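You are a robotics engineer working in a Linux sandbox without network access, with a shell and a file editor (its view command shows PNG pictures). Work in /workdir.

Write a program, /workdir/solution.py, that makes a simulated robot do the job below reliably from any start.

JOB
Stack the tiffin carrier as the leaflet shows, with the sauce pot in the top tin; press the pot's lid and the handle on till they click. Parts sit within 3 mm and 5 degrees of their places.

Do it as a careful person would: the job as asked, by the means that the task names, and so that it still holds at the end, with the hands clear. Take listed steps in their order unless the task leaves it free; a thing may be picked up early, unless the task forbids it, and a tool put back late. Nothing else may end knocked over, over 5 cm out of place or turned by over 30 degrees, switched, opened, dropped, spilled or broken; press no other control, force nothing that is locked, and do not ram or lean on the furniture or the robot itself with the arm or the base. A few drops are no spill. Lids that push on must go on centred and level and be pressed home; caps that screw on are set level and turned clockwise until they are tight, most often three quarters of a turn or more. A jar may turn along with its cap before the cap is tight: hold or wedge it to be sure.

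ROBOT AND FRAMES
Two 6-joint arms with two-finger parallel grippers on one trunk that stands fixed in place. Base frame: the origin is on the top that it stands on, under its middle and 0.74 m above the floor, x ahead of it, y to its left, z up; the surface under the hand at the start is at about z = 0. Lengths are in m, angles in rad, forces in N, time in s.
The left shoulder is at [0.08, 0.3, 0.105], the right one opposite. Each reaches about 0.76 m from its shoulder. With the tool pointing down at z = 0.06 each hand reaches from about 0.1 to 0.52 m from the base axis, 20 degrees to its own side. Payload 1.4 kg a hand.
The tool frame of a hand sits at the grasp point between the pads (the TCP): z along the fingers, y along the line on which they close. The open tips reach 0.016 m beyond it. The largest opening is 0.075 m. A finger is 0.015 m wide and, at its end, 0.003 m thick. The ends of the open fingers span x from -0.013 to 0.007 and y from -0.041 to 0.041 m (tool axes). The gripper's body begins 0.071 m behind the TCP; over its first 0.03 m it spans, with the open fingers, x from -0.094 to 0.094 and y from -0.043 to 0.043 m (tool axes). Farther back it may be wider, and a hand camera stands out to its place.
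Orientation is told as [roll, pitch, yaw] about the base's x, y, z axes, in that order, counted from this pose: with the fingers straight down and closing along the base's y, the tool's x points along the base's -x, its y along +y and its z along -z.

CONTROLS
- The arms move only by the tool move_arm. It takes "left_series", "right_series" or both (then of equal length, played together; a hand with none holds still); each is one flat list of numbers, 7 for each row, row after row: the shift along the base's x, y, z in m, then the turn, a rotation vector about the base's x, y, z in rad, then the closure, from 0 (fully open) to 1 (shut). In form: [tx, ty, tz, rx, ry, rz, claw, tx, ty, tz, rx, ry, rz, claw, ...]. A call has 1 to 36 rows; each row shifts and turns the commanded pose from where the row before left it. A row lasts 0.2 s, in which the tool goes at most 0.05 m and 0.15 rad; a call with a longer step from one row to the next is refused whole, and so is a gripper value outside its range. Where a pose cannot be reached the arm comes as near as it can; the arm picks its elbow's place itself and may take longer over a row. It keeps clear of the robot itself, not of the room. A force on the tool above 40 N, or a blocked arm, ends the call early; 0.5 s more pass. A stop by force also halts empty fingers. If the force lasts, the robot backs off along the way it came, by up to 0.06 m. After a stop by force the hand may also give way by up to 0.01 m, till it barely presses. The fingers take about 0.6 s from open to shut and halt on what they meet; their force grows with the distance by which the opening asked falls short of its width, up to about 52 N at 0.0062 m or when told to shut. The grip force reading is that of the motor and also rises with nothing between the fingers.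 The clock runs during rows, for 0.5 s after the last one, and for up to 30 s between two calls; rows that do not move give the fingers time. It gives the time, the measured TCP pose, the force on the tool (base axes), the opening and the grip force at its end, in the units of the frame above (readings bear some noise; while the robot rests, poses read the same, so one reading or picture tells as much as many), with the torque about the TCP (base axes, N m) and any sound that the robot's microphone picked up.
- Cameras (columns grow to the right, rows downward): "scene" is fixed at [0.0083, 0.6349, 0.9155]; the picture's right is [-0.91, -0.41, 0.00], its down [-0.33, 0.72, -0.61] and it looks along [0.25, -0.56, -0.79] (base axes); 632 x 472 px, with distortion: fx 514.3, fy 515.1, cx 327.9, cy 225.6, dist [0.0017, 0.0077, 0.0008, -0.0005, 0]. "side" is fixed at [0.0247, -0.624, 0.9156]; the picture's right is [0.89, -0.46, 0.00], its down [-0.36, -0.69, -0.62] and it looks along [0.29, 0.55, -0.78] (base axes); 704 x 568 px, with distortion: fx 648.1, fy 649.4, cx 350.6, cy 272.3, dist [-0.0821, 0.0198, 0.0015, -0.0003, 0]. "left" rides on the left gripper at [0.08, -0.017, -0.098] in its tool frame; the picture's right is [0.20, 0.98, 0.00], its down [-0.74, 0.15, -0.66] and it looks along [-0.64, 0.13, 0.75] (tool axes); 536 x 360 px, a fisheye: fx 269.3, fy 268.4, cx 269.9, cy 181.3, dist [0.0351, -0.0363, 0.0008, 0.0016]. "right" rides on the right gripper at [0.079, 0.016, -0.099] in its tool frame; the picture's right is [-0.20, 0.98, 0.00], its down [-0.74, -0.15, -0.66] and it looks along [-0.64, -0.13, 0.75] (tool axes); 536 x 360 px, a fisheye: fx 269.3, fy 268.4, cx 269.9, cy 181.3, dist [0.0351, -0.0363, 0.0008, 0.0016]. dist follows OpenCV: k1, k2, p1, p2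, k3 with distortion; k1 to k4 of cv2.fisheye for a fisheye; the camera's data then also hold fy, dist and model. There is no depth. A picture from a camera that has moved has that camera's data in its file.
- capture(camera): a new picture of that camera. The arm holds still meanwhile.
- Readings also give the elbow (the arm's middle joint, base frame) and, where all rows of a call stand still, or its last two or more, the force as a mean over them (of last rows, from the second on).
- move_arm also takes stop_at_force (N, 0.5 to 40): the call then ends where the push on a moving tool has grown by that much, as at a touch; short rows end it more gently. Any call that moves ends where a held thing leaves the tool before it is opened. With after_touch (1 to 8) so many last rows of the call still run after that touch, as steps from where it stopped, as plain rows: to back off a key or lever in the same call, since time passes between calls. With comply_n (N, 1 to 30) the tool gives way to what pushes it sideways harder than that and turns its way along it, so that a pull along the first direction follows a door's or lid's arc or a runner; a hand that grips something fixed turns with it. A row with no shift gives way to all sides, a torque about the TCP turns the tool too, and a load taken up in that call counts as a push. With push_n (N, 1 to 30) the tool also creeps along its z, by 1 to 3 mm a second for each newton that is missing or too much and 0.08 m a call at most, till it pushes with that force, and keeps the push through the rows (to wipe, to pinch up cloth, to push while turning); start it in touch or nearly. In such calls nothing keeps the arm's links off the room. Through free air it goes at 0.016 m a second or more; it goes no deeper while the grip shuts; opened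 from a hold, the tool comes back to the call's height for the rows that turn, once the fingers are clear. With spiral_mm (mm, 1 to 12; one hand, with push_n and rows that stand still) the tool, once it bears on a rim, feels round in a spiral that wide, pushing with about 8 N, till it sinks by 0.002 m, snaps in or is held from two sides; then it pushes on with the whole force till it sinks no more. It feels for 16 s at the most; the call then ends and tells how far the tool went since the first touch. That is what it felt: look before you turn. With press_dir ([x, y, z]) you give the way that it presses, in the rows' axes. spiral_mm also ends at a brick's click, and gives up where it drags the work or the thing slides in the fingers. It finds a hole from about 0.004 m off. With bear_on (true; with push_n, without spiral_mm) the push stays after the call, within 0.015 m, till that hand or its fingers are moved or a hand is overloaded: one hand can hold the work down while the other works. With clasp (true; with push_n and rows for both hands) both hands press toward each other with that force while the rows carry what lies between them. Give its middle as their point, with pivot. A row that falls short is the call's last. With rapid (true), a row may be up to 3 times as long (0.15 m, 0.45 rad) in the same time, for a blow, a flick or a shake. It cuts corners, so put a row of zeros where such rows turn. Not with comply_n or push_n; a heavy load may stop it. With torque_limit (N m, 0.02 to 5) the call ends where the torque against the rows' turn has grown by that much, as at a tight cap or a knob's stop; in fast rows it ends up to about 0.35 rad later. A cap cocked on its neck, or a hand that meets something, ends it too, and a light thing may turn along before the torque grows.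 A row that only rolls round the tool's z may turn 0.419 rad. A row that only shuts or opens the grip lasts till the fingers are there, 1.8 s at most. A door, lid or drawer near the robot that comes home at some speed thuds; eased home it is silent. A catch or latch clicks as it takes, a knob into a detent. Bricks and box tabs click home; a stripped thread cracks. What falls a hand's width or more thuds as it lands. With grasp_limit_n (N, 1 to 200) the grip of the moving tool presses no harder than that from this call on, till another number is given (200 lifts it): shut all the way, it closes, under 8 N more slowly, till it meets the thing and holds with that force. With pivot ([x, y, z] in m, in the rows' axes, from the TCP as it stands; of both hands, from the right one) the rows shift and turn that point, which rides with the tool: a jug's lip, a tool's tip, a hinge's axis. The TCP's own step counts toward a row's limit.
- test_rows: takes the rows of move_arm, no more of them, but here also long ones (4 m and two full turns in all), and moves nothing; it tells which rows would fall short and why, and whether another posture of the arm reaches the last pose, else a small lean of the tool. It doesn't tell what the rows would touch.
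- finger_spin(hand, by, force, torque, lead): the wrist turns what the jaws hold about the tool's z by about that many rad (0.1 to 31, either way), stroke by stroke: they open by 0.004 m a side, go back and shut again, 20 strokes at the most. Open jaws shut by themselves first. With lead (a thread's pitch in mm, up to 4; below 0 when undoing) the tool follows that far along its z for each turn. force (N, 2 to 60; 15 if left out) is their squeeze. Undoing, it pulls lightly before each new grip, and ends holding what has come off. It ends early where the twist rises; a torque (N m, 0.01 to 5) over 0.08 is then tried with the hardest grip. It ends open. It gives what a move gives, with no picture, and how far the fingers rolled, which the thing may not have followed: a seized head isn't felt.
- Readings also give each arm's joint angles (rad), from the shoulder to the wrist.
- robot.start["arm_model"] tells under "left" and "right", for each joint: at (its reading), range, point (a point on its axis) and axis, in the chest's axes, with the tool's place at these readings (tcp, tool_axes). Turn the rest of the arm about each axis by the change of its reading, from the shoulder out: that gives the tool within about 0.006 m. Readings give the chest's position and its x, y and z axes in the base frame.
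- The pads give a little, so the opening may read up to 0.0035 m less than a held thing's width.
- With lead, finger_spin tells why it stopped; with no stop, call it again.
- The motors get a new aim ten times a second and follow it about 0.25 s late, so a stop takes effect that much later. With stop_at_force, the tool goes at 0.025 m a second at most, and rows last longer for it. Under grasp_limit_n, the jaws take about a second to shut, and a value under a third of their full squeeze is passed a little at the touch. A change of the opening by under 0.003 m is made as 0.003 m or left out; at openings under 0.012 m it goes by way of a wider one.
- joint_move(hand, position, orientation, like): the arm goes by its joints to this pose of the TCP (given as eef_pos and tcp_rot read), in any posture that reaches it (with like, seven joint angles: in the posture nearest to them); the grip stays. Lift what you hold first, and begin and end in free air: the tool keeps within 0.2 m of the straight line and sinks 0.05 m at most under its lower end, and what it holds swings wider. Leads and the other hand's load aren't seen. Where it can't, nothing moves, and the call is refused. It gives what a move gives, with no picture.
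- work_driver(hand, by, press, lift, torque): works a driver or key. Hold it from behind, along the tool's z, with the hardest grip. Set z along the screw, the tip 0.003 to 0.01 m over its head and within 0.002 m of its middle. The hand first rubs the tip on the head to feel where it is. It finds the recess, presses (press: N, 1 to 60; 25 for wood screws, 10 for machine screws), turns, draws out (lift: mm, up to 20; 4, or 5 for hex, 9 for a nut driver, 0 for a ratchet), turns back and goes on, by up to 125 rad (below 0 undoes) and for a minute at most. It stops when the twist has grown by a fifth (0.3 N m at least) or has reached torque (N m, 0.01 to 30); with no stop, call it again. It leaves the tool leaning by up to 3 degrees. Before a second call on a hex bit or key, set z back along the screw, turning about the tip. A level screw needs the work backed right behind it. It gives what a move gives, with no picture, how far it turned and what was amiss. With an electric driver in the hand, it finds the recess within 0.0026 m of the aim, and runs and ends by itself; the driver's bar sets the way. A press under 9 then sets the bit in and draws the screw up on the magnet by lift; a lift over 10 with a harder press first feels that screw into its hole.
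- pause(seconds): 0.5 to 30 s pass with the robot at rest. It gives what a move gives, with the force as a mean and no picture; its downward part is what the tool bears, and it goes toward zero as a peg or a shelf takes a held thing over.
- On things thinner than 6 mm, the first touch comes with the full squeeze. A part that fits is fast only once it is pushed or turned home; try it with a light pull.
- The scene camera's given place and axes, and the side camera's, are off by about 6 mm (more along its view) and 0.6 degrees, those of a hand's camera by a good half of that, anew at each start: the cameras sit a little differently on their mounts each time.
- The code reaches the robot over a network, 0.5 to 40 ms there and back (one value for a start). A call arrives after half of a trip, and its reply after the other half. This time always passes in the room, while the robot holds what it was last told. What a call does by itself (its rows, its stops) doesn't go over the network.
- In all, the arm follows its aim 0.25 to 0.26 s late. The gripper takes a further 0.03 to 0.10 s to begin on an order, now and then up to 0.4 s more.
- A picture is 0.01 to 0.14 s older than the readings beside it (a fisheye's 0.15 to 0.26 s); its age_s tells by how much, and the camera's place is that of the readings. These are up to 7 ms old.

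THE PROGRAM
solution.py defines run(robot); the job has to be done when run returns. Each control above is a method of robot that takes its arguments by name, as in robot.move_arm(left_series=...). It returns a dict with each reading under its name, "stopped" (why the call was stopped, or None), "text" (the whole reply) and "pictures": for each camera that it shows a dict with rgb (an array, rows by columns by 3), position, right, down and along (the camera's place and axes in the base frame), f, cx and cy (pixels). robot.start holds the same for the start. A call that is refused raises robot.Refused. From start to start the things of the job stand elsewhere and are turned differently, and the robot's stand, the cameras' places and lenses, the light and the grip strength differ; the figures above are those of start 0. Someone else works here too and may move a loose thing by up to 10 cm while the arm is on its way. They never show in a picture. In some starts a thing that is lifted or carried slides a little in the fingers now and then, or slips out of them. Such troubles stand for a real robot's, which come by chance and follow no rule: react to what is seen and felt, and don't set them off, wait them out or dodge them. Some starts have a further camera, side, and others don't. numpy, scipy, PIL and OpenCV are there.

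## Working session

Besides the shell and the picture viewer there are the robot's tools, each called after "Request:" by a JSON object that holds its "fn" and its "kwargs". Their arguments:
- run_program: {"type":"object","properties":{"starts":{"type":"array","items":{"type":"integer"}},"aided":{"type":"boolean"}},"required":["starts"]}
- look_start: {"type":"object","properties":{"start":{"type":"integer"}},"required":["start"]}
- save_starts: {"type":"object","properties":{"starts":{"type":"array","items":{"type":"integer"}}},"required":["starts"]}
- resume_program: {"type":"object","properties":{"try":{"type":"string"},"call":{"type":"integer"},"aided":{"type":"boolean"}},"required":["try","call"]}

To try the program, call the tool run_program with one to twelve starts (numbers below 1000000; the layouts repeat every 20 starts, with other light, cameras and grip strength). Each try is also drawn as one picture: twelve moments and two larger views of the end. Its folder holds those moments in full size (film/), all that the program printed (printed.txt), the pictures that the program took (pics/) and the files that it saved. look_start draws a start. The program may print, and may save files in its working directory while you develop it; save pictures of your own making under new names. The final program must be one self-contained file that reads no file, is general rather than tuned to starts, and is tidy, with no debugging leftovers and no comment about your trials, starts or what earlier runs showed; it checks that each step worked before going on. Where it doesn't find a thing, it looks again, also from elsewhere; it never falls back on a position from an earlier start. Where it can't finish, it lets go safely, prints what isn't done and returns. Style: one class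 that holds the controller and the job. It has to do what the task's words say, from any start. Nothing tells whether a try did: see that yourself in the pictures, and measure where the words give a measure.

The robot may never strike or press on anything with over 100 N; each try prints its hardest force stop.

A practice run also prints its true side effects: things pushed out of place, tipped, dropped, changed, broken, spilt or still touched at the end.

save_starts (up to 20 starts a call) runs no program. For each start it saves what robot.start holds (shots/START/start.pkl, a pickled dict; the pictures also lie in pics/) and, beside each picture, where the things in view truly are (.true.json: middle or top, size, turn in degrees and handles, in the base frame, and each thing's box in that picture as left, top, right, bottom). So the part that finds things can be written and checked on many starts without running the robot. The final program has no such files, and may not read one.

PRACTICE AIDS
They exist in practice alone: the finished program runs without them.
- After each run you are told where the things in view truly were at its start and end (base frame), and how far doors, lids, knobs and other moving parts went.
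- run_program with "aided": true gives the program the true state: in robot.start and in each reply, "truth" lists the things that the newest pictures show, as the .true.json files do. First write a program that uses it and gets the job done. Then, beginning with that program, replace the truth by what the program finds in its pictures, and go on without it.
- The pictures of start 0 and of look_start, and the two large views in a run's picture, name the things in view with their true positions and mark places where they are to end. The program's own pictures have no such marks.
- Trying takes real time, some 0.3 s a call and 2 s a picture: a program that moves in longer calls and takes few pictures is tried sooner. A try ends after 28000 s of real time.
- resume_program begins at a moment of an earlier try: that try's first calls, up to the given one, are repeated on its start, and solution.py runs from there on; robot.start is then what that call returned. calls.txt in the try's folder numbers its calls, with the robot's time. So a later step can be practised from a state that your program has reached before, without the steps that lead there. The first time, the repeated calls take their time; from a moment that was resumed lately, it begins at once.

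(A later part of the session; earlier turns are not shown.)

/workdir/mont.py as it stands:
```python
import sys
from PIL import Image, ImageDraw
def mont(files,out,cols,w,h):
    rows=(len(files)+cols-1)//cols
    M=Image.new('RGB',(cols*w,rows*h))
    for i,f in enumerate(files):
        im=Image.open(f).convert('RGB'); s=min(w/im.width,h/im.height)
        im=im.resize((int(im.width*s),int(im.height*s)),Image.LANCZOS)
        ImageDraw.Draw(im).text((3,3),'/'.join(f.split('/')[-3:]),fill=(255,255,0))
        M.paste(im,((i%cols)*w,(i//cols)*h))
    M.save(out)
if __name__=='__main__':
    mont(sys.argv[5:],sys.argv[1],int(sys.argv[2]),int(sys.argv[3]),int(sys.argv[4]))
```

Request:
{"fn": "run_program", "kwargs": {"starts": [305,301,302,304,306,308,309,310], "aided": true}}

```text
start 305: the program ran to its end; ended at 1391 s after 884 calls; force stops 0; side effects: none; picture: runs/016_start305/film.png
truly, at the start (base frame, m): green tiffin tin middle [0.501, -0.319, 0.031], turned -31.0 degrees; yellow tiffin tin middle [0.263, 0.19, 0.031], turned -39.0 degrees; blue tiffin tin middle [0.221, -0.17, 0.029], turned 139.0 degrees; pink tiffin tin middle [0.505, 0.427, 0.03], turned 47.0 degrees; white sauce pot middle [0.317, 0.397, 0.022], turned -36.0 degrees; cream tiffin cover middle [0.47, 0.165, 0.022], turned -90.0 degrees; red pot lid middle [0.336, -0.375, 0.016], turned -164.0 degrees; tiffin handle middle [0.453, -0.16, 0.037], turned 0.0 degrees; tiffin frame middle [0.405, 0.0, 0.113], turned -90.0 degrees; grey drying board middle [0.385, 0.0, 0.004], turned -90.0 degrees; label feeder middle [0.321, -0.65, 0.038], turned -90.0 degrees; delivery label middle [0.295, -0.65, 0.075], turned -90.0 degrees; tiffin carrier leaflet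 middle [0.637, 0.0, 0.133], turned -90.0 degrees
truly, at the end (base frame, m): green tiffin tin middle [0.404, 0.002, 0.035], turned 88.0 degrees; yellow tiffin tin middle [0.405, 0.001, 0.076], turned -92.0 degrees; blue tiffin tin middle [0.403, 0.001, 0.117], turned 88.0 degrees; pink tiffin tin middle [0.403, 0.001, 0.158], turned -92.0 degrees; white sauce pot middle [0.404, 0.001, 0.155], turned -74.0 degrees; cream tiffin cover middle [0.404, 0.001, 0.19], turned -111.0 degrees; red pot lid middle [0.404, 0.001, 0.166], turned -51.0 degrees; tiffin handle middle [0.404, 0.002, 0.234], turned 88.0 degrees; delivery label middle [0.295, -0.65, 0.075], turned -90.0 degrees; tiffin frame middle [0.404, 0.002, 0.113], turned -92.0 degrees; grey drying board middle [0.385, 0.0, 0.004], turned -90.0 degrees; label feeder middle [0.321, -0.65, 0.038], turned -90.0 degrees; prawn dumpling pack middle [0.125, -0.665, 0.02], turned -87.0 degrees
The tiffin carrier is stacked and closed.
[591|1405]    ! move_arm {'stopped': 'stopped in row 14 (right hand): the held thing left 
[593|1406] TROUBLE the lid part slipped out of the fingers
[678|1587]    ! move_arm {'heard': 'snap'}
[860|1954]    ! move_arm {'heard': 'snap'}
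884 calls

start 301: the program ran to its end; ended at 1233 s after 797 calls; force stops 0; side effects: none; picture: runs/016_start301/film.png
truly, at the start (base frame, m): green tiffin tin middle [0.352, -0.288, 0.031], turned 81.0 degrees; yellow tiffin tin middle [0.252, 0.303, 0.031], turned 58.0 degrees; blue tiffin tin middle [0.24, 0.084, 0.031], turned -1.0 degrees; pink tiffin tin middle [0.508, 0.47, 0.031], turned -147.0 degrees; white sauce pot middle [0.351, 0.516, 0.022], turned 63.0 degrees; cream tiffin cover middle [0.47, 0.265, 0.022], turned -90.0 degrees; red pot lid middle [0.321, -0.161, 0.016], turned -176.0 degrees; tiffin handle middle [0.359, -0.07, 0.019], turned -33.0 degrees; tiffin frame middle [0.405, 0.1, 0.113], turned -90.0 degrees; grey drying board middle [0.385, 0.1, 0.004], turned -90.0 degrees; label feeder middle [0.321, -0.55, 0.038], turned -90.0 degrees; delivery label middle [0.295, -0.55, 0.075], turned -90.0 degrees; tiffin carrier leaflet middle [0.641, 0.028, 0.133], turned -91.0 degrees
truly, at the end (base frame, m): green tiffin tin middle [0.406, 0.101, 0.035], turned 91.0 degrees; yellow tiffin tin middle [0.405, 0.1, 0.076], turned -89.0 degrees; blue tiffin tin middle [0.405, 0.1, 0.117], turned -89.0 degrees; pink tiffin tin middle [0.406, 0.1, 0.158], turned 90.0 degrees; white sauce pot middle [0.405, 0.099, 0.155], turned 7.0 degrees; cream tiffin cover middle [0.407, 0.101, 0.19], turned -116.0 degrees; red pot lid middle [0.405, 0.099, 0.166], turned -127.0 degrees; tiffin handle middle [0.405, 0.1, 0.234], turned 90.0 degrees; delivery label middle [0.295, -0.55, 0.075], turned -90.0 degrees; label feeder middle [0.321, -0.55, 0.038], turned -90.0 degrees; tiffin frame middle [0.405, 0.1,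 0.113], turned -89.0 degrees; grey drying board middle [0.385, 0.1, 0.004], turned -90.0 degrees; prawn dumpling pack middle [0.125, -0.565, 0.02], turned -87.0 degrees
The tiffin carrier is stacked and closed.
[589|1373]    ! move_arm {'heard': 'snap'}
[776|1734]    ! move_arm {'heard': 'snap'}
797 calls

start 302: the program ran to its end; ended at 1236 s after 818 calls; force stops 0; side effects: none; picture: runs/016_start302/film.png
truly, at the start (base frame, m): green tiffin tin middle [0.534, -0.379, 0.031], turned -179.0 degrees; yellow tiffin tin middle [0.244, 0.064, 0.031], turned 98.0 degrees; blue tiffin tin middle [0.234, -0.11, 0.031], turned 167.0 degrees; pink tiffin tin middle [0.409, 0.354, 0.031], turned 2.0 degrees; white sauce pot middle [0.36, 0.244, 0.022], turned -32.0 degrees; cream tiffin cover middle [0.47, 0.165, 0.022], turned -90.0 degrees; red pot lid middle [0.345, -0.286, 0.016], turned -118.0 degrees; tiffin handle middle [0.453, -0.16, 0.037], turned 0.0 degrees; tiffin frame middle [0.405, 0.0, 0.113], turned -90.0 degrees; grey drying board middle [0.385, 0.0, 0.004], turned -90.0 degrees; label feeder middle [0.321, -0.65, 0.038], turned -90.0 degrees; delivery label middle [0.295, -0.65, 0.075], turned -90.0 degrees; tiffin carrier leaflet middle [0.637, 0.0, 0.133], turned -90.0 degrees
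truly, at the end (base frame, m): green tiffin tin middle [0.406, 0.001, 0.035], turned -90.0 degrees; yellow tiffin tin middle [0.406, 0.0, 0.076], turned 90.0 degrees; blue tiffin tin middle [0.405, 0.001, 0.117], turned 90.0 degrees; pink tiffin tin middle [0.405, 0.001, 0.158], turned -90.0 degrees; white sauce pot middle [0.406, 0.0, 0.155], turned -33.0 degrees; cream tiffin cover middle [0.406, 0.001, 0.19], turned -114.0 degrees; red pot lid middle [0.406, 0.0, 0.166], turned -64.0 degrees; tiffin handle middle [0.405, 0.0, 0.234], turned 90.0 degrees; delivery label middle [0.295, -0.65, 0.075], turned -90.0 degrees; tiffin frame middle [0.405, 0.0, 0.113], turned -90.0 degrees; grey drying board middle [0.385, 0.0, 0.004], turned -90.0 degrees; label feeder middle [0.321, -0.65, 0.038], turned -90.0 degrees; prawn dumpling pack middle [0.125, -0.665, 0.02], turned -87.0 degrees
The tiffin carrier is stacked and closed.
[590|1385]    ! move_arm {'heard': 'snap'}
[792|1748]    ! move_arm {'heard': 'snap'}
818 calls

start 304: the program ran to its end; ended at 1349 s after 874 calls; force stops 0; side effects: none; picture: runs/016_start304/film.png
truly, at the start (base frame, m): green tiffin tin middle [0.552, -0.273, 0.029], turned -8.0 degrees; yellow tiffin tin middle [0.202, 0.294, 0.028], turned -119.0 degrees; blue tiffin tin middle [0.249, -0.113, 0.031], turned -168.0 degrees; pink tiffin tin middle [0.342, 0.499, 0.031], turned 37.0 degrees; white sauce pot middle [0.338, 0.363, 0.022], turned -58.0 degrees; cream tiffin cover middle [0.47, 0.265, 0.022], turned -90.0 degrees; red pot lid middle [0.321, -0.259, 0.016], turned -55.0 degrees; tiffin handle middle [0.453, -0.06, 0.037], turned 0.0 degrees; tiffin frame middle [0.405, 0.1, 0.113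], turned -90.0 degrees; grey drying board middle [0.385, 0.1, 0.004], turned -90.0 degrees; label feeder middle [0.321, -0.55, 0.038], turned -90.0 degrees; delivery label middle [0.295, -0.55, 0.075], turned -90.0 degrees; tiffin carrier leaflet middle [0.637, 0.1, 0.133], turned -90.0 degrees
truly, at the end (base frame, m): green tiffin tin middle [0.405, 0.101, 0.035], turned 90.0 degrees; yellow tiffin tin middle [0.404, 0.102, 0.076], turned 90.0 degrees; blue tiffin tin middle [0.404, 0.101, 0.117], turned -91.0 degrees; pink tiffin tin middle [0.404, 0.101, 0.158], turned -90.0 degrees; white sauce pot middle [0.405, 0.1, 0.155], turned -75.0 degrees; cream tiffin cover middle [0.405, 0.101, 0.19], turned -112.0 degrees; red pot lid middle [0.405, 0.1, 0.166], turned -14.0 degrees; tiffin handle middle [0.404, 0.101, 0.234], turned -90.0 degrees; delivery label middle [0.295, -0.55, 0.075], turned -90.0 degrees; label feeder middle [0.321, -0.55, 0.038], turned -90.0 degrees; tiffin frame middle [0.404, 0.101, 0.113], turned -90.0 degrees; grey drying board middle [0.385, 0.1, 0.004], turned -90.0 degrees; prawn dumpling pack middle [0.125, -0.565, 0.02], turned -87.0 degrees; chicken dumpling pack middle [0.025, -0.565, 0.02], turned -87.0 degrees
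The tiffin carrier is stacked and closed.
[199|332] TROUBLE the yellow part slipped out of the fingers
[660|1490]    ! move_arm {'heard': 'snap'}
[843|1857]    ! move_arm {'heard': 'snap'}
874 calls

start 306: the program ran to its end; ended at 1468 s after 926 calls; force stops 0; side effects: none; picture: runs/016_start306/film.png
truly, at the start (base frame, m): green tiffin tin middle [0.555, -0.246, 0.029], turned 86.0 degrees; yellow tiffin tin middle [0.233, 0.283, 0.031], turned -175.0 degrees; blue tiffin tin middle [0.215, -0.006, 0.029], turned 86.0 degrees; pink tiffin tin middle [0.473, 0.508, 0.031], turned 179.0 degrees; white sauce pot middle [0.494, 0.374, 0.022], turned 140.0 degrees; cream tiffin cover middle [0.47, 0.265, 0.022], turned -90.0 degrees; red pot lid middle [0.402, -0.235, 0.016], turned -58.0 degrees; tiffin handle middle [0.403, -0.108, 0.019], turned -72.0 degrees; tiffin frame middle [0.405, 0.1, 0.113], turned -90.0 degrees; grey drying board middle [0.385, 0.1, 0.004], turned -90.0 degrees; label feeder middle [0.321, -0.55, 0.038], turned -90.0 degrees; delivery label middle [0.295, -0.55, 0.075], turned -90.0 degrees; tiffin carrier leaflet middle [0.637, 0.1, 0.133], turned -90.0 degrees; prawn dumpling pack middle [0.125, -0.565, 0.02], turned -87.0 degrees
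truly, at the end (base frame, m): green tiffin tin middle [0.405, 0.1, 0.035], turned 89.0 degrees; yellow tiffin tin middle [0.405, 0.099, 0.076], turned 89.0 degrees; blue tiffin tin middle [0.406, 0.099, 0.117], turned 89.0 degrees; pink tiffin tin middle [0.404, 0.099, 0.158], turned 89.0 degrees; white sauce pot middle [0.403, 0.099, 0.155], turned 76.0 degrees; cream tiffin cover middle [0.405, 0.098, 0.19], turned -115.0 degrees; red pot lid middle [0.403, 0.099, 0.166], turned -20.0 degrees; tiffin handle middle [0.405, 0.099, 0.234], turned 90.0 degrees; delivery label middle [0.295, -0.55, 0.075], turned -90.0 degrees; tiffin frame middle [0.405, 0.099, 0.113], turned -91.0 degrees; grey drying board middle [0.385, 0.1, 0.004], turned -90.0 degrees; label feeder middle [0.321, -0.55, 0.038], turned -90.0 degrees; prawn dumpling pack middle [0.125, -0.565, 0.02], turned -87.0 degrees; chicken dumpling pack middle [0.025, -0.565, 0.02], turned -87.0 degrees
truly, parts that move: brown carton left top flap turns from 90 (shut) to 0 (open) degrees: 0 at the start, 0 to 0 on the way, 0 at the end; brown carton left wall turns from 90 (shut) to 0 (open) degrees: 2 at the start, 2 to 2 on the way, 2 at the end
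The tiffin carrier is stacked and closed.
[280|580] TROUBLE the blue part is not where it was
[689|1527]    ! move_arm {'heard': 'snap', 'stops so far': 2}
[762|1655] TROUBLE the stack is not where it was
[779|1690] TROUBLE the stack is not where it was
[908|1949]    ! move_arm {'heard': 'snap', 'stops so far': 2}
926 calls

start 308: the program ran to its end; ended at 1502 s after 918 calls; force stops 0; side effects: none; picture: runs/016_start308/film.png
truly, at the start (base frame, m): green tiffin tin middle [0.452, -0.335, 0.031], turned 88.0 degrees; yellow tiffin tin middle [0.205, 0.19, 0.031], turned 97.0 degrees; blue tiffin tin middle [0.219, -0.094, 0.031], turned 81.0 degrees; pink tiffin tin middle [0.439, 0.459, 0.031], turned -119.0 degrees; white sauce pot middle [0.263, 0.428, 0.022], turned -141.0 degrees; cream tiffin cover middle [0.42, 0.215, 0.022], turned -90.0 degrees; red pot lid middle [0.281, -0.341, 0.016], turned -54.0 degrees; tiffin handle middle [0.395, -0.161, 0.019], turned -80.0 degrees; tiffin frame middle [0.355, 0.05, 0.113], turned -90.0 degrees; grey drying board middle [0.335, 0.05, 0.004], turned -90.0 degrees; tiffin carrier leaflet middle [0.587, 0.05, 0.133], turned -90.0 degrees; label feeder middle [0.271, -0.6, 0.038], turned -90.0 degrees; delivery label middle [0.245, -0.6, 0.075], turned -90.0 degrees
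truly, at the end (base frame, m): green tiffin tin middle [0.356, 0.05, 0.035], turned 90.0 degrees; yellow tiffin tin middle [0.356, 0.05, 0.076], turned 89.0 degrees; blue tiffin tin middle [0.355, 0.05, 0.117], turned 90.0 degrees; pink tiffin tin middle [0.355, 0.051, 0.158], turned 90.0 degrees; white sauce pot middle [0.354, 0.05, 0.155], turned 177.0 degrees; cream tiffin cover middle [0.356, 0.051, 0.19], turned -119.0 degrees; red pot lid middle [0.354, 0.05, 0.166], turned 39.0 degrees; tiffin handle middle [0.395, -0.161, 0.019], turned -80.0 degrees; delivery label middle [0.245, -0.6, 0.075], turned -90.0 degrees; tiffin frame middle [0.355, 0.05, 0.113], turned -90.0 degrees; label feeder middle [0.271, -0.6, 0.038], turned -90.0 degrees; grey drying board middle [0.335, 0.05, 0.004], turned -90.0 degrees; prawn dumpling pack middle [0.075, -0.615, 0.02], turned -87.0 degrees; chicken dumpling pack middle [-0.025, -0.615, 0.02], turned -87.0 degrees
truly, parts that move: room door lever turns from 0 (shut) to 40 (open) degrees: -0 at the start, -0 to -0 on the way, -0 at the end
Stopped, because the fingers missed the handle part.
Not in place: handle.
[621|1455]    ! move_arm {'heard': 'snap'}
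[738|1660] TROUBLE the fingers missed the handle part
[761|1691] TROUBLE the fingers missed the handle part
[786|1731] TROUBLE the fingers missed the handle part
[811|1768] TROUBLE the fingers missed the handle part
[835|1805] TROUBLE the fingers missed the handle part
[864|1848] TROUBLE the fingers missed the handle part
[890|1893] TROUBLE the fingers missed the handle part
[916|1931] TROUBLE the fingers missed the handle part
918 calls

start 309: the program ran to its end; ended at 2145 s after 1347 calls; force stops 0; side effects: none; picture: runs/016_start309/film.png
truly, at the start (base frame, m): green tiffin tin middle [0.439, -0.364, 0.031], turned 175.0 degrees; yellow tiffin tin middle [0.21, 0.206, 0.028], turned -97.0 degrees; blue tiffin tin middle [0.235, -0.01, 0.031], turned 112.0 degrees; pink tiffin tin middle [0.512, 0.308, 0.031], turned 17.0 degrees; white sauce pot middle [0.335, 0.392, 0.022], turned -74.0 degrees; cream tiffin cover middle [0.47, 0.165, 0.022], turned -90.0 degrees; red pot lid middle [0.311, -0.336, 0.016], turned -89.0 degrees; tiffin handle middle [0.324, -0.22, 0.019], turned -71.0 degrees; tiffin frame middle [0.405, 0.0, 0.113], turned -90.0 degrees; grey drying board middle [0.385, 0.0, 0.004], turned -90.0 degrees; label feeder middle [0.321, -0.65, 0.038], turned -90.0 degrees; delivery label middle [0.295, -0.65, 0.075], turned -90.0 degrees; tiffin carrier leaflet middle [0.637, 0.0, 0.133], turned -90.0 degrees
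truly, at the end (base frame, m): green tiffin tin middle [0.406, 0.0, 0.035], turned -90.0 degrees; yellow tiffin tin middle [0.405, 0.0, 0.076], turned -91.0 degrees; blue tiffin tin middle [0.405, -0.001, 0.117], turned 89.0 degrees; pink tiffin tin middle [0.406, 0.0, 0.158], turned -90.0 degrees; white sauce pot middle [0.337, 0.045, 0.03], turned -126.0 degrees; cream tiffin cover middle [0.47, 0.165, 0.022], turned -90.0 degrees; red pot lid middle [0.311, -0.336, 0.016], turned -89.0 degrees; tiffin handle middle [0.324, -0.22, 0.019], turned -71.0 degrees; delivery label middle [0.295, -0.65, 0.075], turned -90.0 degrees; tiffin frame middle [0.405, 0.0, 0.113], turned -90.0 degrees; grey drying board middle [0.385, 0.0, 0.004], turned -90.0 degrees; label feeder middle [0.321, -0.65, 0.038], turned -90.0 degrees; prawn dumpling pack middle [0.125, -0.665, 0.02], turned -87.0 degrees
truly, parts that move: brown carton left top flap turns from 90 (shut) to 0 (open) degrees: 0 at the start, 0 to 0 on the way, 0 at the end; brown carton left wall turns from 90 (shut) to 0 (open) degrees: 2 at the start, 2 to 2 on the way, 2 at the end; brown carton front top flap turns from 90 (shut) to 0 (open) degrees: 0 at the start, 0 to 0 on the way, 0 at the end
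Stopped, because the pot part is not to be found.
Not in place: pot, lid, cover, handle.
[205|340] TROUBLE the stack is not where it was
[564|1287]    ! move_arm {'stopped': 'stopped in row 16 (left hand): the held thing left t
[568|1291] TROUBLE the pot part slipped out of the fingers
[664|1420] TROUBLE the pot part is not to be found
[753|1544] TROUBLE the pot part is not to be found
[847|1665] TROUBLE the pot part is not to be found
[934|1778] TROUBLE the pot part is not to be found
[1021|1901] TROUBLE the pot part is not to be found
[1115|2021] TROUBLE the pot part is not to be found
[1345|2218] TROUBLE the pot part is not to be found
1347 calls

start 310: the program ran to its end; ended at 1341 s after 858 calls; force stops 0; side effects: none; picture: runs/016_start310/film.png
truly, at the start (base frame, m): green tiffin tin middle [0.442, -0.238, 0.031], turned 93.0 degrees; yellow tiffin tin middle [0.267, 0.267, 0.031], turned -23.0 degrees; blue tiffin tin middle [0.225, -0.151, 0.03], turned 24.0 degrees; pink tiffin tin middle [0.499, 0.452, 0.031], turned -123.0 degrees; white sauce pot middle [0.335, 0.4, 0.022], turned -90.0 degrees; cream tiffin cover middle [0.451, 0.261, 0.022], turned 91.0 degrees; red pot lid middle [0.553, -0.212, 0.013], turned -41.0 degrees; tiffin handle middle [0.453, -0.11, 0.037], turned 0.0 degrees; tiffin frame middle [0.405, 0.05, 0.113], turned -90.0 degrees; grey drying board middle [0.385, 0.05, 0.004], turned -90.0 degrees; label feeder middle [0.321, -0.6, 0.038], turned -90.0 degrees; delivery label middle [0.295, -0.6, 0.075], turned -90.0 degrees; tiffin carrier leaflet middle [0.637, 0.05, 0.133], turned -90.0 degrees; prawn dumpling pack middle [0.125, -0.615, 0.02], turned -87.0 degrees
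truly, at the end (base frame, m): green tiffin tin middle [0.406, 0.05, 0.035], turned 90.0 degrees; yellow tiffin tin middle [0.405, 0.05, 0.076], turned -90.0 degrees; blue tiffin tin middle [0.405, 0.049, 0.117], turned 90.0 degrees; pink tiffin tin middle [0.405, 0.049, 0.158], turned 89.0 degrees; white sauce pot middle [0.404, 0.05, 0.155], turned -121.0 degrees; cream tiffin cover middle [0.405, 0.048, 0.19], turned 59.0 degrees; red pot lid middle [0.404, 0.05, 0.166], turned -8.0 degrees; tiffin handle middle [0.405, 0.05, 0.234], turned -90.0 degrees; delivery label middle [0.295, -0.6, 0.075], turned -90.0 degrees; tiffin frame middle [0.405, 0.05, 0.113], turned -90.0 degrees; label feeder middle [0.321, -0.6, 0.038], turned -90.0 degrees; grey drying board middle [0.385, 0.05, 0.004], turned -90.0 degrees; prawn dumpling pack middle [0.125, -0.615, 0.02], turned -87.0 degrees; chicken dumpling pack middle [0.025, -0.615, 0.02], turned -87.0 degrees
The tiffin carrier is stacked and closed.
[617|1403]    ! move_arm {'heard': 'snap'}
[684|1521] TROUBLE the stack is not where it was
[714|1571] TROUBLE the stack is not where it was
[833|1825]    ! move_arm {'heard': 'snap'}
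858 calls
```

```bash
cd /workdir; ls runs/016_start308 | grep -vE "^[so][0-9]{3}"; awk '/DONE cover/{f=1} f' runs/016_start308/log.txt | grep -vE "route|(blue|green|yellow|pink|cover|frame) sup" | head -42 | cut -c1-170; echo ====; grep -B14 -A30 "pot part slipped" runs/016_start309/log.txt | grep -vE "route|(blue|green|yellow|cover|frame) sup" | cut -c1-190; echo; for s in 306 309 310; do echo == $s; grep -B9 "stack is not" runs/016_start$s/log.txt | cut -c1-150; done
```

```text
calls.txt
film
film.png
log.txt
pics
printed.txt
solution.py
start.pkl
[714|1623] DONE cover ([0.355, 0.051, 0.19], -119.0, 0, [0.176, 0.204])
[714|1623] FIND handle
[721|1631] PIC 149 right
[721|1632]      handle sup 0.72 sh 0.97 sur 8 e[ 9.9 -4.3 -3.8] y-0.2 t96/95
[721|1632] GRASP handle right take 0.62 both 0.62 lean 70
[726|1636]   creep 0 [-0.8  0.9 -1.9 -0.1 -0.2 -0.2] [-0.5  0.7 -0.1]
[727|1637] PIC 150 right
[727|1637]      handle sup 0.79 sh 0.69 sur 15 e[ 9.5 -4.3 -3.4] y-0.4 t95/95
[729|1639]   creep 2 [ 1.1 -0.8  0.  -0.3 -0.2  0.1] [ 1.  -1.2 -0.5]
[730|1639] PIC 151 right
[730|1640]      handle sup 0.74 sh 0.67 sur 6 e[ 9.4 -4.3 -3.3] y-0.4 t95/95
[730|1640]   creep 0 [ 0.3 -1.1  0.5 -0.2 -0.2  0.1] [ 1.  -1.2 -0.5]
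[734|1651] BLOCKED 4 [ 1.9 -0.6 -3.  -0.2  0.  -0.3] [-4.6 -1.6  8.8]
[738|1660] BLOCKED 2 [-2.8  1.5  8.2  0.5 -0.3  0.3] [-0.1  0.1 -0.5]
[738|1660] TROUBLE the fingers missed the handle part
[738|1660] FIND handle
[743|1664] PIC 152 right
[743|1664]      handle sup 0.67 sh 0.96 sur 5 e[ 9.2 -4.3 -3.2] y-0.4 t95/95
[743|1665] GRASP handle right take 0.62 both 0.62 lean 70
[747|1668]   creep 0 [ 0.3 -0.3 -1.  -0.1  0.2 -0.2] [-0.6  0.5  0. ]
[748|1668] PIC 153 right
[748|1669]      handle sup 0.76 sh 0.70 sur 2 e[ 9.2 -4.3 -3.1] y-0.4 t95/95
[750|1671]   creep 2 [ 0.1 -0.4 -1.1 -0.2  0.4 -0.1] [-0.6  0.5  0.2]
[751|1671] PIC 154 right
[751|1671]      handle sup 0.73 sh 0.67 sur 3 e[ 9.1 -4.3 -3.1] y-0.4 t95/95
[751|1671]   creep 0 [-0.3 -0.1 -0.8 -0.2  0.3 -0.2] [-0.6  0.5  0.2]
[755|1681] BLOCKED 4 [ 0.5  0.2 -3.   0.  -0.1 -0.1] [-3.2 -3.   8. ]
[761|1691]   creep 4 [0.5 0.5 0.4 0.1 0.1 0.3] [ 1.  -0.1 -0.1]
[761|1691] TROUBLE the fingers missed the handle part
[761|1691] FIND handle
[766|1695] PIC 155 right
[766|1695]      handle sup 0.72 sh 0.97 sur 9 e[ 9.1 -4.3 -3.1] y-0.5 t95/95
[766|1696] GRASP handle right take 0.62 both 0.62 lean 70
[770|1700]   creep 0 [ 0.1 -0.5 -3.7  0.4  0.5 -0.3] [ 0.2 -0.3  0.8]
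[771|1700] PIC 156 right
[771|1700]      handle sup 0.76 sh 0.69 sur 3 e[ 9.1 -4.3 -3. ] y-0.6 t95/95
[773|1702]   creep 2 [-0.9  0.3 -0.1 -0.1 -0.   0.4] [-0.7  0.3  0.3]
[774|1703] PIC 157 right
[774|1703]      handle sup 0.79 sh 0.66 sur 3 e[ 9.  -4.3 -2.9] y-0.5 t95/95
[774|1703]   creep 0 [-1.3  0.1  0.4 -0.2 -0.   0.5] [-0.7  0.3  0.3]
[782|1722] BLOCKED 8 [ 0.6 -0.9 -2.7 -0.2  0.3 -0.3] [-3.1 -1.2  8.4]
[786|1731] BLOCKED 2 [ 0.4  1.8  9.6  0.8 -0.5  0.3] [ 0.  -0.6  0.1]
====
[547|1246] PIC 108 left
[547|1246]      pot sup 0.92 sh 0.72 sur 10 e[10.1  7.   0.7] t1/0
[549|1248]   creep 2 [-0.5 -0.  -1.   0.2  0.2  0. ] [-1.  -0.6 -0.6]
[550|1248] PIC 109 left
[550|1249]      pot sup 0.93 sh 0.72 sur 19 e[10.3  7.   0.4] t1/0
[552|1250]   creep 2 [-0.1 -0.1  0.2 -0.1  0.2 -0.2] [0.2 0.5 0.4]
[554|1251]   creep 2 [ 0.9 -0.1  0.1  0.2 -0.  -0.2] [ 0.2 -1.3 -0.3]
[556|1257]   GAP 0.0382 force 18 [-1.1  0.   0.6]
[559|1264] PIC 110 left
[559|1264]      pot sup 0.87 sh 0.49 sur 4 e[12.7  9.8 -1.4] t0/1
[562|1274] OBS ['right', 'left']
[564|1287]    ! move_arm {'stopped': 'stopped in row 16 (left hand): the held thing left the tool; the commanded pose is now the measured one', 'heard': 'thud', 'stopped in row 16 (left hand
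[568|1291] TROUBLE the pot part slipped out of the fingers
[568|1291] FIND pot
[576|1300] PIC 111 left
[576|1301]      handle sup 0.55 sh 0.85 sur 18 e[ 8.   8.2 -1.1] y-0.4 t95/95
[580|1306] PIC 112 left
[580|1306]      pink sup 0.71 sh 0.32 sur 3 e[ 7.7  7.9 -0.7] y-0.4 t0/0
[583|1311] PIC 113 scene
[584|1312] PIC 114 side
[588|1316] PIC 115 right
[588|1316]      lid sup 0.93 sh 1.00 sur 5 e[ 6.2  7.8 -0.3] t2/0
[588|1317]      handle sup 0.78 sh 0.64 sur 1 e[ 7.7  8.2 -1.2] y-0.5 t95/95
[591|1322] PIC 116 right
[591|1322]      lid sup 0.93 sh 1.00 sur 6 e[ 6.4  7.8 -0.2] t2/0
[591|1323]      pink sup 0.90 sh 0.37 sur 1 e[ 7.8  8.6 -1. ] y-0.3 t0/0
[591|1323]      handle sup 0.75 sh 0.98 sur 2 e[ 7.8  8.1 -1.2] y-0.5 t95/95

== 306
[758|1649]    ! pause {'stops so far': 2}
[758|1649]   creep 2 [ 0.2  0.1 -1.  -0.2  0.4 -0.1] [ 0.4 -0.6 -0.9]
[759|1653]    ! move_arm {'stops so far': 2}
[760|1654]    ! pause {'stops so far': 2}
[760|1654]   creep 2 [-0.7  0.9  0.2  0.5 -0.4  0.7] [ 0.  -0.2 -1. ]
[761|1654] PIC 140 right
[761|1654]      cover sup 0.79 sh 0.76 sur 8 e[ -1.3 -12.1  -1. ] t0/1
[762|1655] PIC 141 left
[762|1655]      cover sup 0.84 sh 0.62 sur 3 e[ -1.2 -12.1  -1. ] t0/1
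[762|1655] TROUBLE the stack is not where it was
--
[774|1685]    ! pause {'stops so far': 2}
[775|1687]    ! move_arm {'stops so far': 2}
[776|1687]    ! pause {'stops so far': 2}
[777|1688]    ! pause {'stops so far': 2}
[777|1688]   creep 5 [-0.3 -0.4 -0.1 -0.2 -0.2 -0. ] [-0.1  0.2 -0.9]
[778|1689] PIC 146 right
[778|1689]      cover sup 0.80 sh 0.78 sur 5 e[ -0.5 -11.9  -0.9] t1/1
[779|1690] PIC 147 left
[779|1690]      cover sup 0.81 sh 0.62 sur 1 e[ -0.5 -11.9  -0.9] t1/1
[779|1690] TROUBLE the stack is not where it was
== 309
[194|317]   creep 6 [-0.1  0.6  0.5  0.4 -0.2 -0.1] [ 0.1 -0.6  0.2]
[196|320]   GAP 0.0029 force 52 [ 0.5 -0.5 -0.3]
[199|326] PIC 41 right
[199|327]      yellow sup 0.73 sh 0.58 sur 5 e[11.6  8.2  1.2] y-0.1 t5/5
[199|327] OBS ['right']
[199|327] route right 1 0.0s
[201|336] route right 1 0.0s
[205|340] PIC 42 right
[205|340]      yellow sup 0.77 sh 0.58 sur 2 e[11.6  7.2 -0.5] y-0.1 t1/1
[205|340] TROUBLE the stack is not where it was
== 310
[677|1513]      frame sup 0.63 sh 0.37 sur 2 e[-0.3 -2.7 -0.6] y0.1 t0/0
[678|1514] PIC 146 left
[678|1514]      cover sup 0.86 sh 0.61 sur 2 e[ 1.1 -1.9 -0.7] t0/1
[678|1514]   off cover h14: 0.7 -1.0 t0.3 [ 0.3  0.6 -1.2] ([0.404, 0.048, 0.204], 57.0, 1) ([0.405, 0.05, 0.113], -90.0)
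[682|1519]   creep 4 [ 0.5 -0.2  0.5 -0.2 -0.2  0.1] [-0.1  0.9 -1.2]
[683|1520] PIC 147 right
[683|1520]      cover sup 0.82 sh 0.76 sur 0 e[ 0.3 -2.2 -0.3] t0/0
[684|1521] PIC 148 left
[684|1521]      cover sup 0.90 sh 0.60 sur 39 e[-0.2 -1.9 -0.9] t1/0
[684|1521] TROUBLE the stack is not where it was
--
[706|1562] PIC 154 left
[706|1563]      cover sup 0.88 sh 0.61 sur 1 e[ 0.1 -1.9 -1. ] t1/1
[706|1563]      lid sup 0.85 sh 0.27 sur 2 e[-0.1 -2.1  0.5] t0/0
[706|1563]   off cover h14: 0.3 1.2 t0.6 [-0.3  1.  -1.7] ([0.405, 0.049, 0.206], 59.0, 1) ([0.405, 0.05, 0.113], -90.0)
[712|1569]   creep 6 [-0.4 -0.4  0.2 -0.3 -0.2 -0.1] [-0.9 -0.7 -0.1]
[713|1570] PIC 155 right
[713|1570]      cover sup 0.92 sh 0.69 sur 2 e[-0.5 -1.9 -0.8] t0/0
[714|1571] PIC 156 left
[714|1571]      cover sup 0.85 sh 0.61 sur 43 e[-1.1 -1.5 -1.3] t1/0
[714|1571] TROUBLE the stack is not where it was
```

View /workdir/runs/016_start309/film.png

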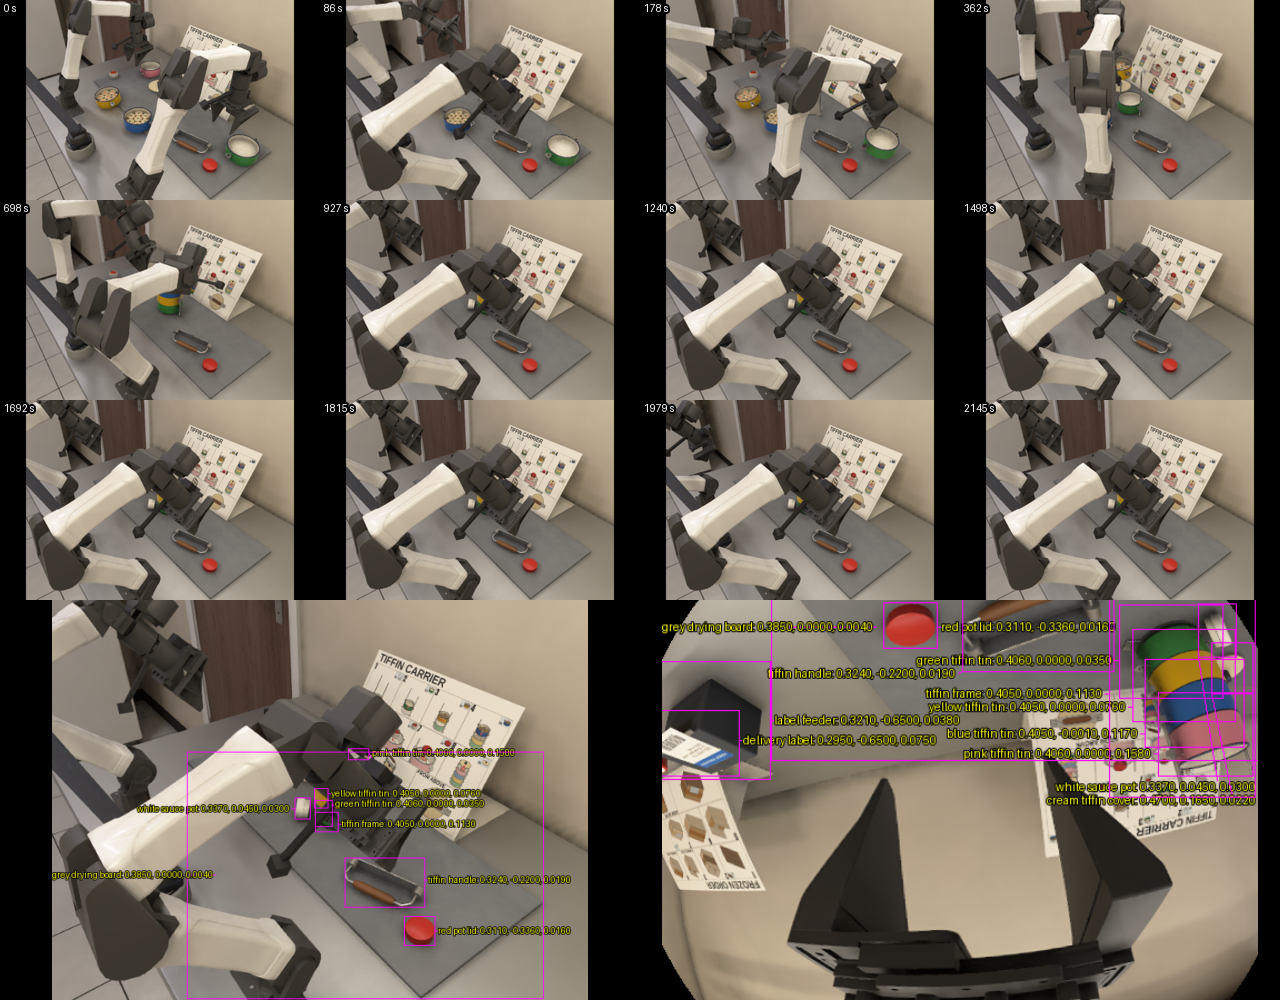

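```bash
cd /workdir && grep -h "GAP 0.0[34]" runs/01[4-6]*/log.txt | cut -c1-60 | tr '\n' ';'; echo; grep -A3 "GRASP pot" runs/016_start309/log.txt | head; grep -h "GRASP pot" runs/01[56]*/log.txt; python mont.py v/a.png 2 900 604 runs/016_start309/o109.jpg runs/016_start309/o110.jpg runs/016_start308/o151.jpg runs/016_start309/o112.jpg
```

```text
[526|833]   GAP 0.0414 force 19 [-0.5 -0.6  0. ];[667|1098]   GAP 0.0381 force 19 [ 0.3 -0.5  0.8];[803|1313]   GAP 0.0477 force 24 [ 0.5 -1.  -0.5];[484|724]   GAP 0.0387 force 16 [-0.9 -0.3  0.8];[579|874]   GAP 0.0478 force 23 [1.1 0.5 0.1];[677|900]   GAP 0.0384 force 16 [ 0.3 -0.2 -0.5];[759|1024]   GAP 0.0476 force 60 [-0.4 -0.7  0.6];[430|695]   GAP 0.0383 force 18 [ 0.1 -1.   0.3];[605|1001]   GAP 0.0473 force 50 [1.3 0.8 0.1];[591|850]   GAP 0.0383 force 18 [-0.1 -0.3 -0.1];[668|971]   GAP 0.0473 force 49 [ 0.2 -0.2  0.5];[708|1030]   GAP 0.0474 force 50 [ 0.  -0.4  0.2];[485|700]   GAP 0.0382 force 18 [-0.4  0.7 -0.1];[561|816]   GAP 0.0473 force 52 [-0.9  0.9  0.7];[465|1087]   GAP 0.0416 force 16 [-0.2  0.6 -0.1];[544|1248]   GAP 0.0473 force 58 [ 0.  -0.1  0.8];[467|1111]   GAP 0.0385 force 16 [ 0.5 -0.1  0.1];[538|1252]   GAP 0.0472 force 56 [-0.6 -0.3  0.4];[525|1199]   GAP 0.0381 force 17 [ 0.1 -0.2  0.1];[610|1335]   GAP 0.0471 force 51 [0.3 0.1 0.1];[503|1228]   GAP 0.0384 force 18 [-0.4  0.4  1.2];[582|1381]   GAP 0.0474 force 50 [0.  0.  1.5];[616|1431]   GAP 0.0473 force 51 [0.5 0.6 0. ];[508|1177]   GAP 0.0382 force 16 [-1.1 -0.4  0.3];[604|1336]   GAP 0.0475 force 54 [ 0.7  0.2 -0.5];[493|1170]   GAP 0.0381 force 17 [-0.3  0.   0. ];[567|1298]   GAP 0.0474 force 60 [0.7 0.6 1.2];[556|1257]   GAP 0.0382 force 18 [-1.1  0.   0.6];[468|1070]   GAP 0.0381 force 17 [-0.5 -0.6  0.6];[554|1240]   GAP 0.0473 force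 50 [-1.1 -0.5  0. ];
[542|1241] GRASP pot left take 0.98 both 0.31 lean 30
[544|1243] route left 1 0.0s
[546|1245]   creep 0 [ 1.7 -1.2  1.9 -0.3 -0.3  0.1] [-1.2  0.   0. ]
[547|1246] PIC 108 left
[650|878] GRASP pot left take 0.97 both 0.44 lean 25
[407|676] GRASP pot left take 0.98 both 0.34 lean 30
[574|836] GRASP pot left take 0.98 both 0.48 lean 25
[471|684] GRASP pot left take 0.98 both 0.33 lean 30
[446|1058] GRASP pot left take 0.97 both 0.43 lean 25
[449|1076] GRASP pot left take 0.98 both 0.29 lean 30
[504|1182] GRASP pot left take 0.97 both 0.48 lean 25
[490|1210] GRASP pot left take 0.98 both 0.34 lean 30
[473|1147] GRASP pot left take 0.96 both 0.58 lean 20
[479|1155] GRASP pot left take 0.98 both 0.48 lean 25
[542|1241] GRASP pot left take 0.98 both 0.31 lean 30
[447|1035] GRASP pot left take 0.98 both 0.46 lean 25
```

View /workdir/v/a.png

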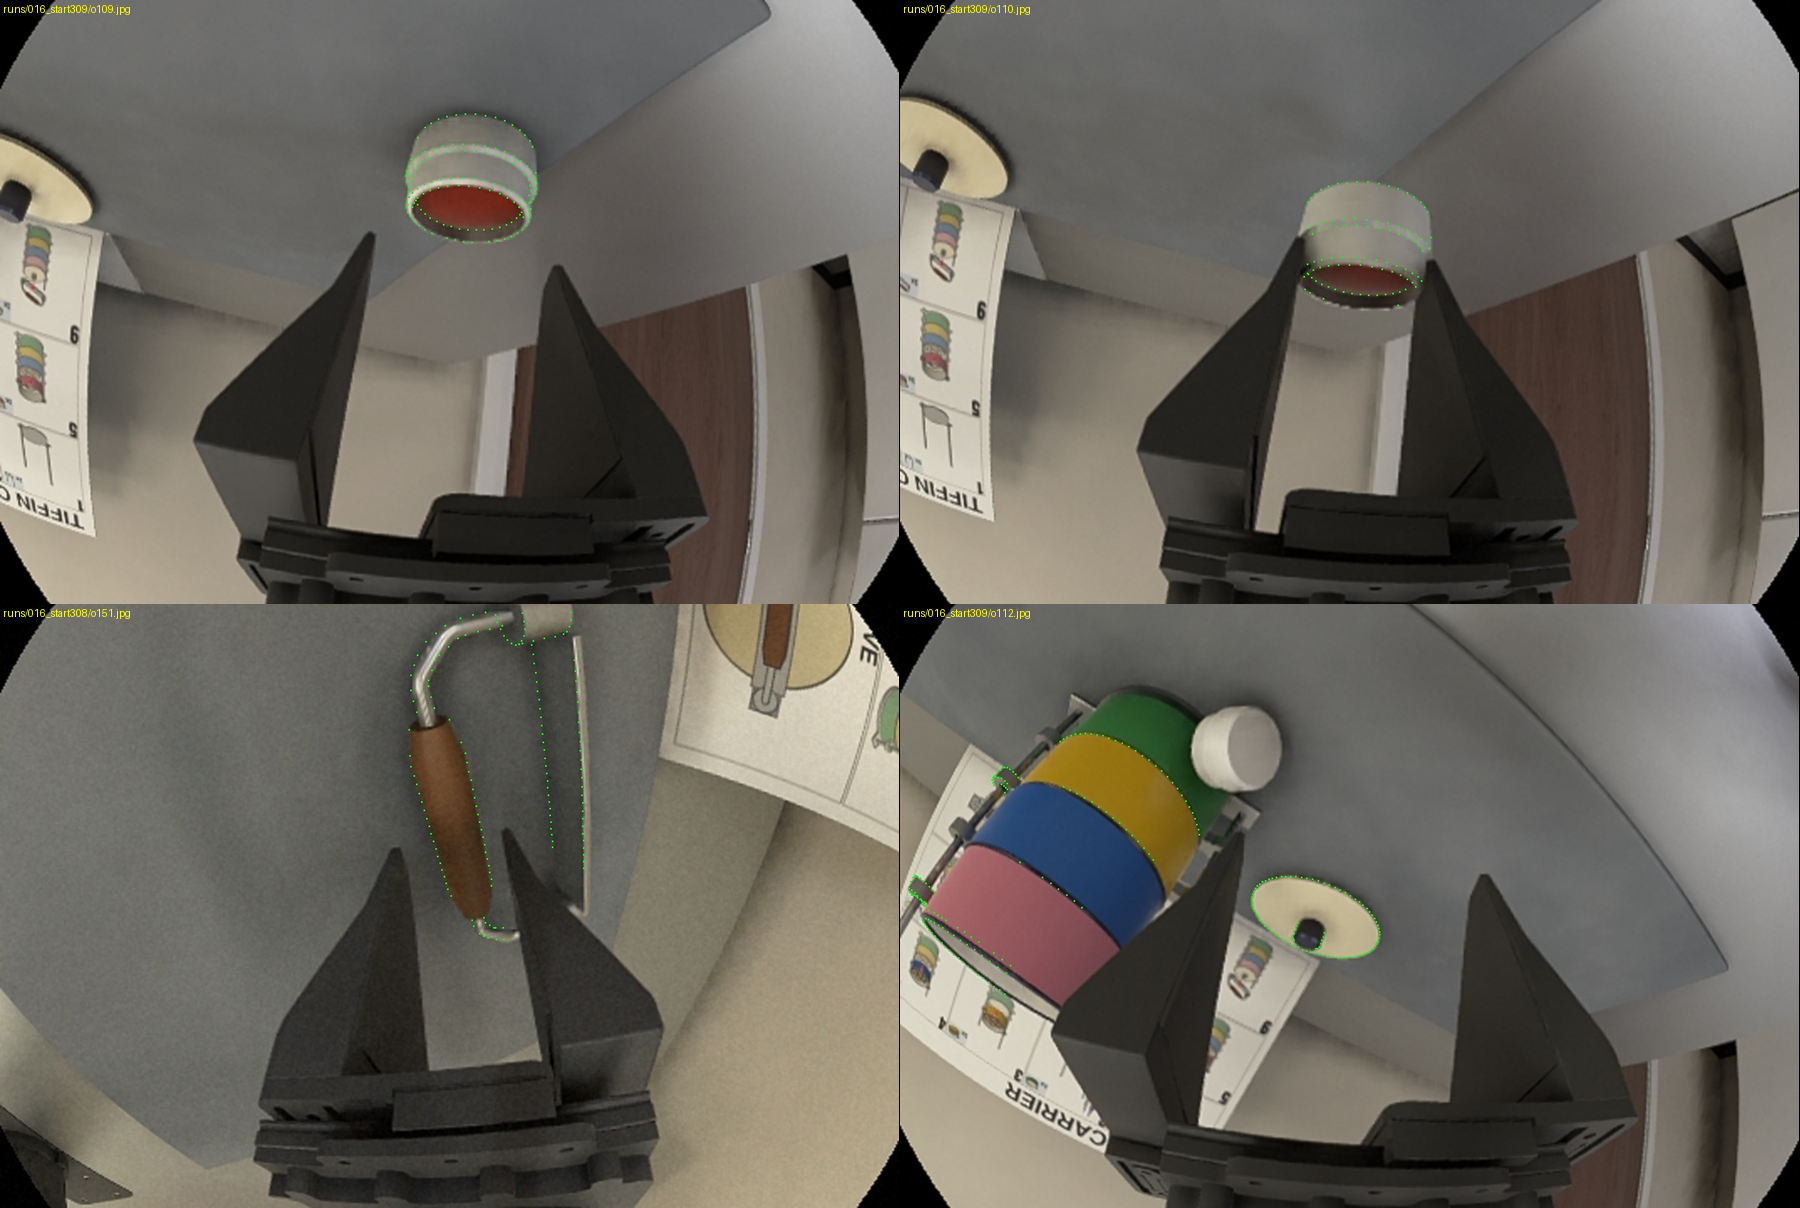

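```bash
cd /workdir && grep -B12 -A12 "TROUBLE the yellow" runs/016_start304/log.txt | grep -v route | cut -c1-170; echo ===; grep -m2 -B12 -A8 "stopped" runs/016_start306/log.txt | grep -v "route" | cut -c1-260; echo; grep -h BLOCKED runs/01[56]*/log.txt | grep -v 308 | wc -l;  grep -c BLOCKED runs/01[56]*/log.txt; grep -h "GAP 0.00" runs/01[56]*/log.txt | awk '{print $3}' | sort | uniq -c | tr '\n' ';'; grep -h "GAP 0.0[12]" runs/01[56]*/log.txt | awk '{print $3}' | sort | uniq -c| tr '\n' ';'
```

```text
[181|315] GRASP yellow left take 0.89 both 0.89 lean 33
[186|320]   creep 0 [ 0.8  0.6  1.2  0.3 -0.2 -0.2] [ 0.   0.4 -0.1]
[187|321] PIC 42 left
[187|321]      yellow sup 0.81 sh 0.71 sur 12 e[23.3 -8.2  0.2] y-0.0 t6/6
[189|323]   creep 2 [ 0.5 -0.6  0.8 -0.1 -0.3 -0.1] [-0.1 -0.1  0. ]
[190|323] PIC 43 left
[190|323]      yellow sup 0.86 sh 0.63 sur 4 e[23.3 -8.2  0.2] y0.2 t6/6
[190|323]   creep 0 [ 0.5 -0.4  0.8 -0.1 -0.3  0.1] [-0.1 -0.1  0. ]
[194|326]   creep 4 [0.3 0.1 0.5 0.1 0.4 0.2] [ 0.4 -0.3 -0.1]
[196|329]   GAP 0.0037 force 52 [-0.7  0.2 -0.4]
[197|331]    ! move_arm {'stopped': 'stopped in row 9 (left hand): the held thing left the tool; the commanded pose is now the measured one', 'stopped in row 9 (left hand
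[199|332] TROUBLE the yellow part slipped out of the fingers
[199|332] FIND yellow
[205|337] PIC 44 left
[205|337]      yellow sup 0.80 sh 0.68 sur 1 e[21.8 -8.5  0.8] y0.2 t6/7
[205|337]      pot sup 0.83 sh 0.73 sur 1 e[ 19.8 -11.2   3.7] t3/0
[205|338]      green sup 0.88 sh 0.58 sur 2 e[20.7 -8.5  0.5] y-0.1 t1/0
[205|338]      frame sup 0.75 sh 0.32 sur 7 e[20.6 -8.3 -0.5] y-0.6 t0/0
[205|338] GRASP yellow left take 0.82 both 0.82 lean 39
[209|342]   creep 0 [ 0.5  0.1  0.3  0.3  0.1 -0.4] [ 0.2 -0.2  1.6]
[210|343] PIC 45 left
[210|343]      yellow sup 0.88 sh 0.68 sur 8 e[21.8 -9.1  1.2] y0.4 t7/7
===
[287|597]      handle sup 0.72 sh 0.46 sur 5 e[ 0.  -9.3 -2.4] y-0.4 t95/95
[287|597]      NEW blue sup 0.86 sh 0.74 e[-2.2 -8.3 -0.1] y-0.0 t0/0
[287|598] GRASP blue left take 0.96 both 0.96 lean 45
[293|617]   creep 0 [ 0.6 -0.9 -0.1 -0.1 -0.1 -0.1] [-0.1  0.6  1.3]
[294|618] PIC 63 left
[294|619]      blue sup 0.84 sh 0.67 sur 24 e[-1.5 -7.7 -1.9] y-0.2 t0/0
[296|623]   creep 2 [ 0.1  1.3 -0.5  0.2 -0.  -0.2] [1.1 0.3 0.9]
[297|625] PIC 64 left
[297|625]      blue sup 0.75 sh 0.71 sur 3 e[-1.5 -7.6 -1.8] y-0.3 t0/0
[303|632]   creep 6 [-0.3 -1.   0.7 -0.3 -0.2  0.1] [ 0.5  0.1 -0.2]
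[306|638]    ! move_arm {'stopped': "stopped in row 2 (left hand): the arm was blocked (hand on the robot's body); the commanded pose is now the measured one", 'stops so far': 1, 'stopped in row 2 (left hand)': "the arm was blocked (hand on the robot's body); 
[307|639]    ! pause {'stops so far': 1}
[308|641]    ! pause {'stops so far': 1}
[309|643]    ! move_arm {'stops so far': 1}
[310|644]    ! pause {'stops so far': 1}
[311|646]    ! move_arm {'stopped': "stopped in row 2 (left hand): the arm was blocked (hand on the robot's body); the commanded pose is now the measured one", 'stops so far': 2, 'stopped in row 2 (left hand)': "the arm was blocked (hand on the robot's body); 
[312|647]    ! pause {'stops so far': 2}
[313|649]    ! move_arm {'stops so far': 2}
[314|650]    ! pause {'stops so far': 2}
[314|650]   creep 11 [ 0.2  0.1 -2.4 -0.2  0.3  0.3] [0.4 0.8 3.4]
[315|652]    ! move_arm {'stops so far': 2}
[316|654]    ! pause {'stops so far': 2}
[316|654]   GAP 0.0040 force 54 [ 2.1 -1.1  3.4]
[317|659]    ! move_arm {'stops so far': 2}

15
runs/015_start203/log.txt:0
runs/015_start205/log.txt:0
runs/015_start207/log.txt:0
runs/015_start216/log.txt:0
runs/016_start301/log.txt:0
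runs/016_start302/log.txt:0
runs/016_start304/log.txt:0
runs/016_start305/log.txt:0
runs/016_start306/log.txt:0
runs/016_start308/log.txt:15
runs/016_start309/log.txt:0
runs/016_start310/log.txt:0
      3 0.0022;      1 0.0023;      3 0.0024;      2 0.0025;      2 0.0026;      3 0.0027;      1 0.0029;      2 0.0030;      1 0.0032;      3 0.0034;      2 0.0035;      1 0.0036;      3 0.0037;      4 0.0038;      2 0.0039;      4 0.0040;     10 0.0041;      2 0.0042;      2 0.0043;      1 0.0163;      1 0.0165;      3 0.0167;      4 0.0168;      3 0.0229;      4 0.0230;      4 0.0231;
```

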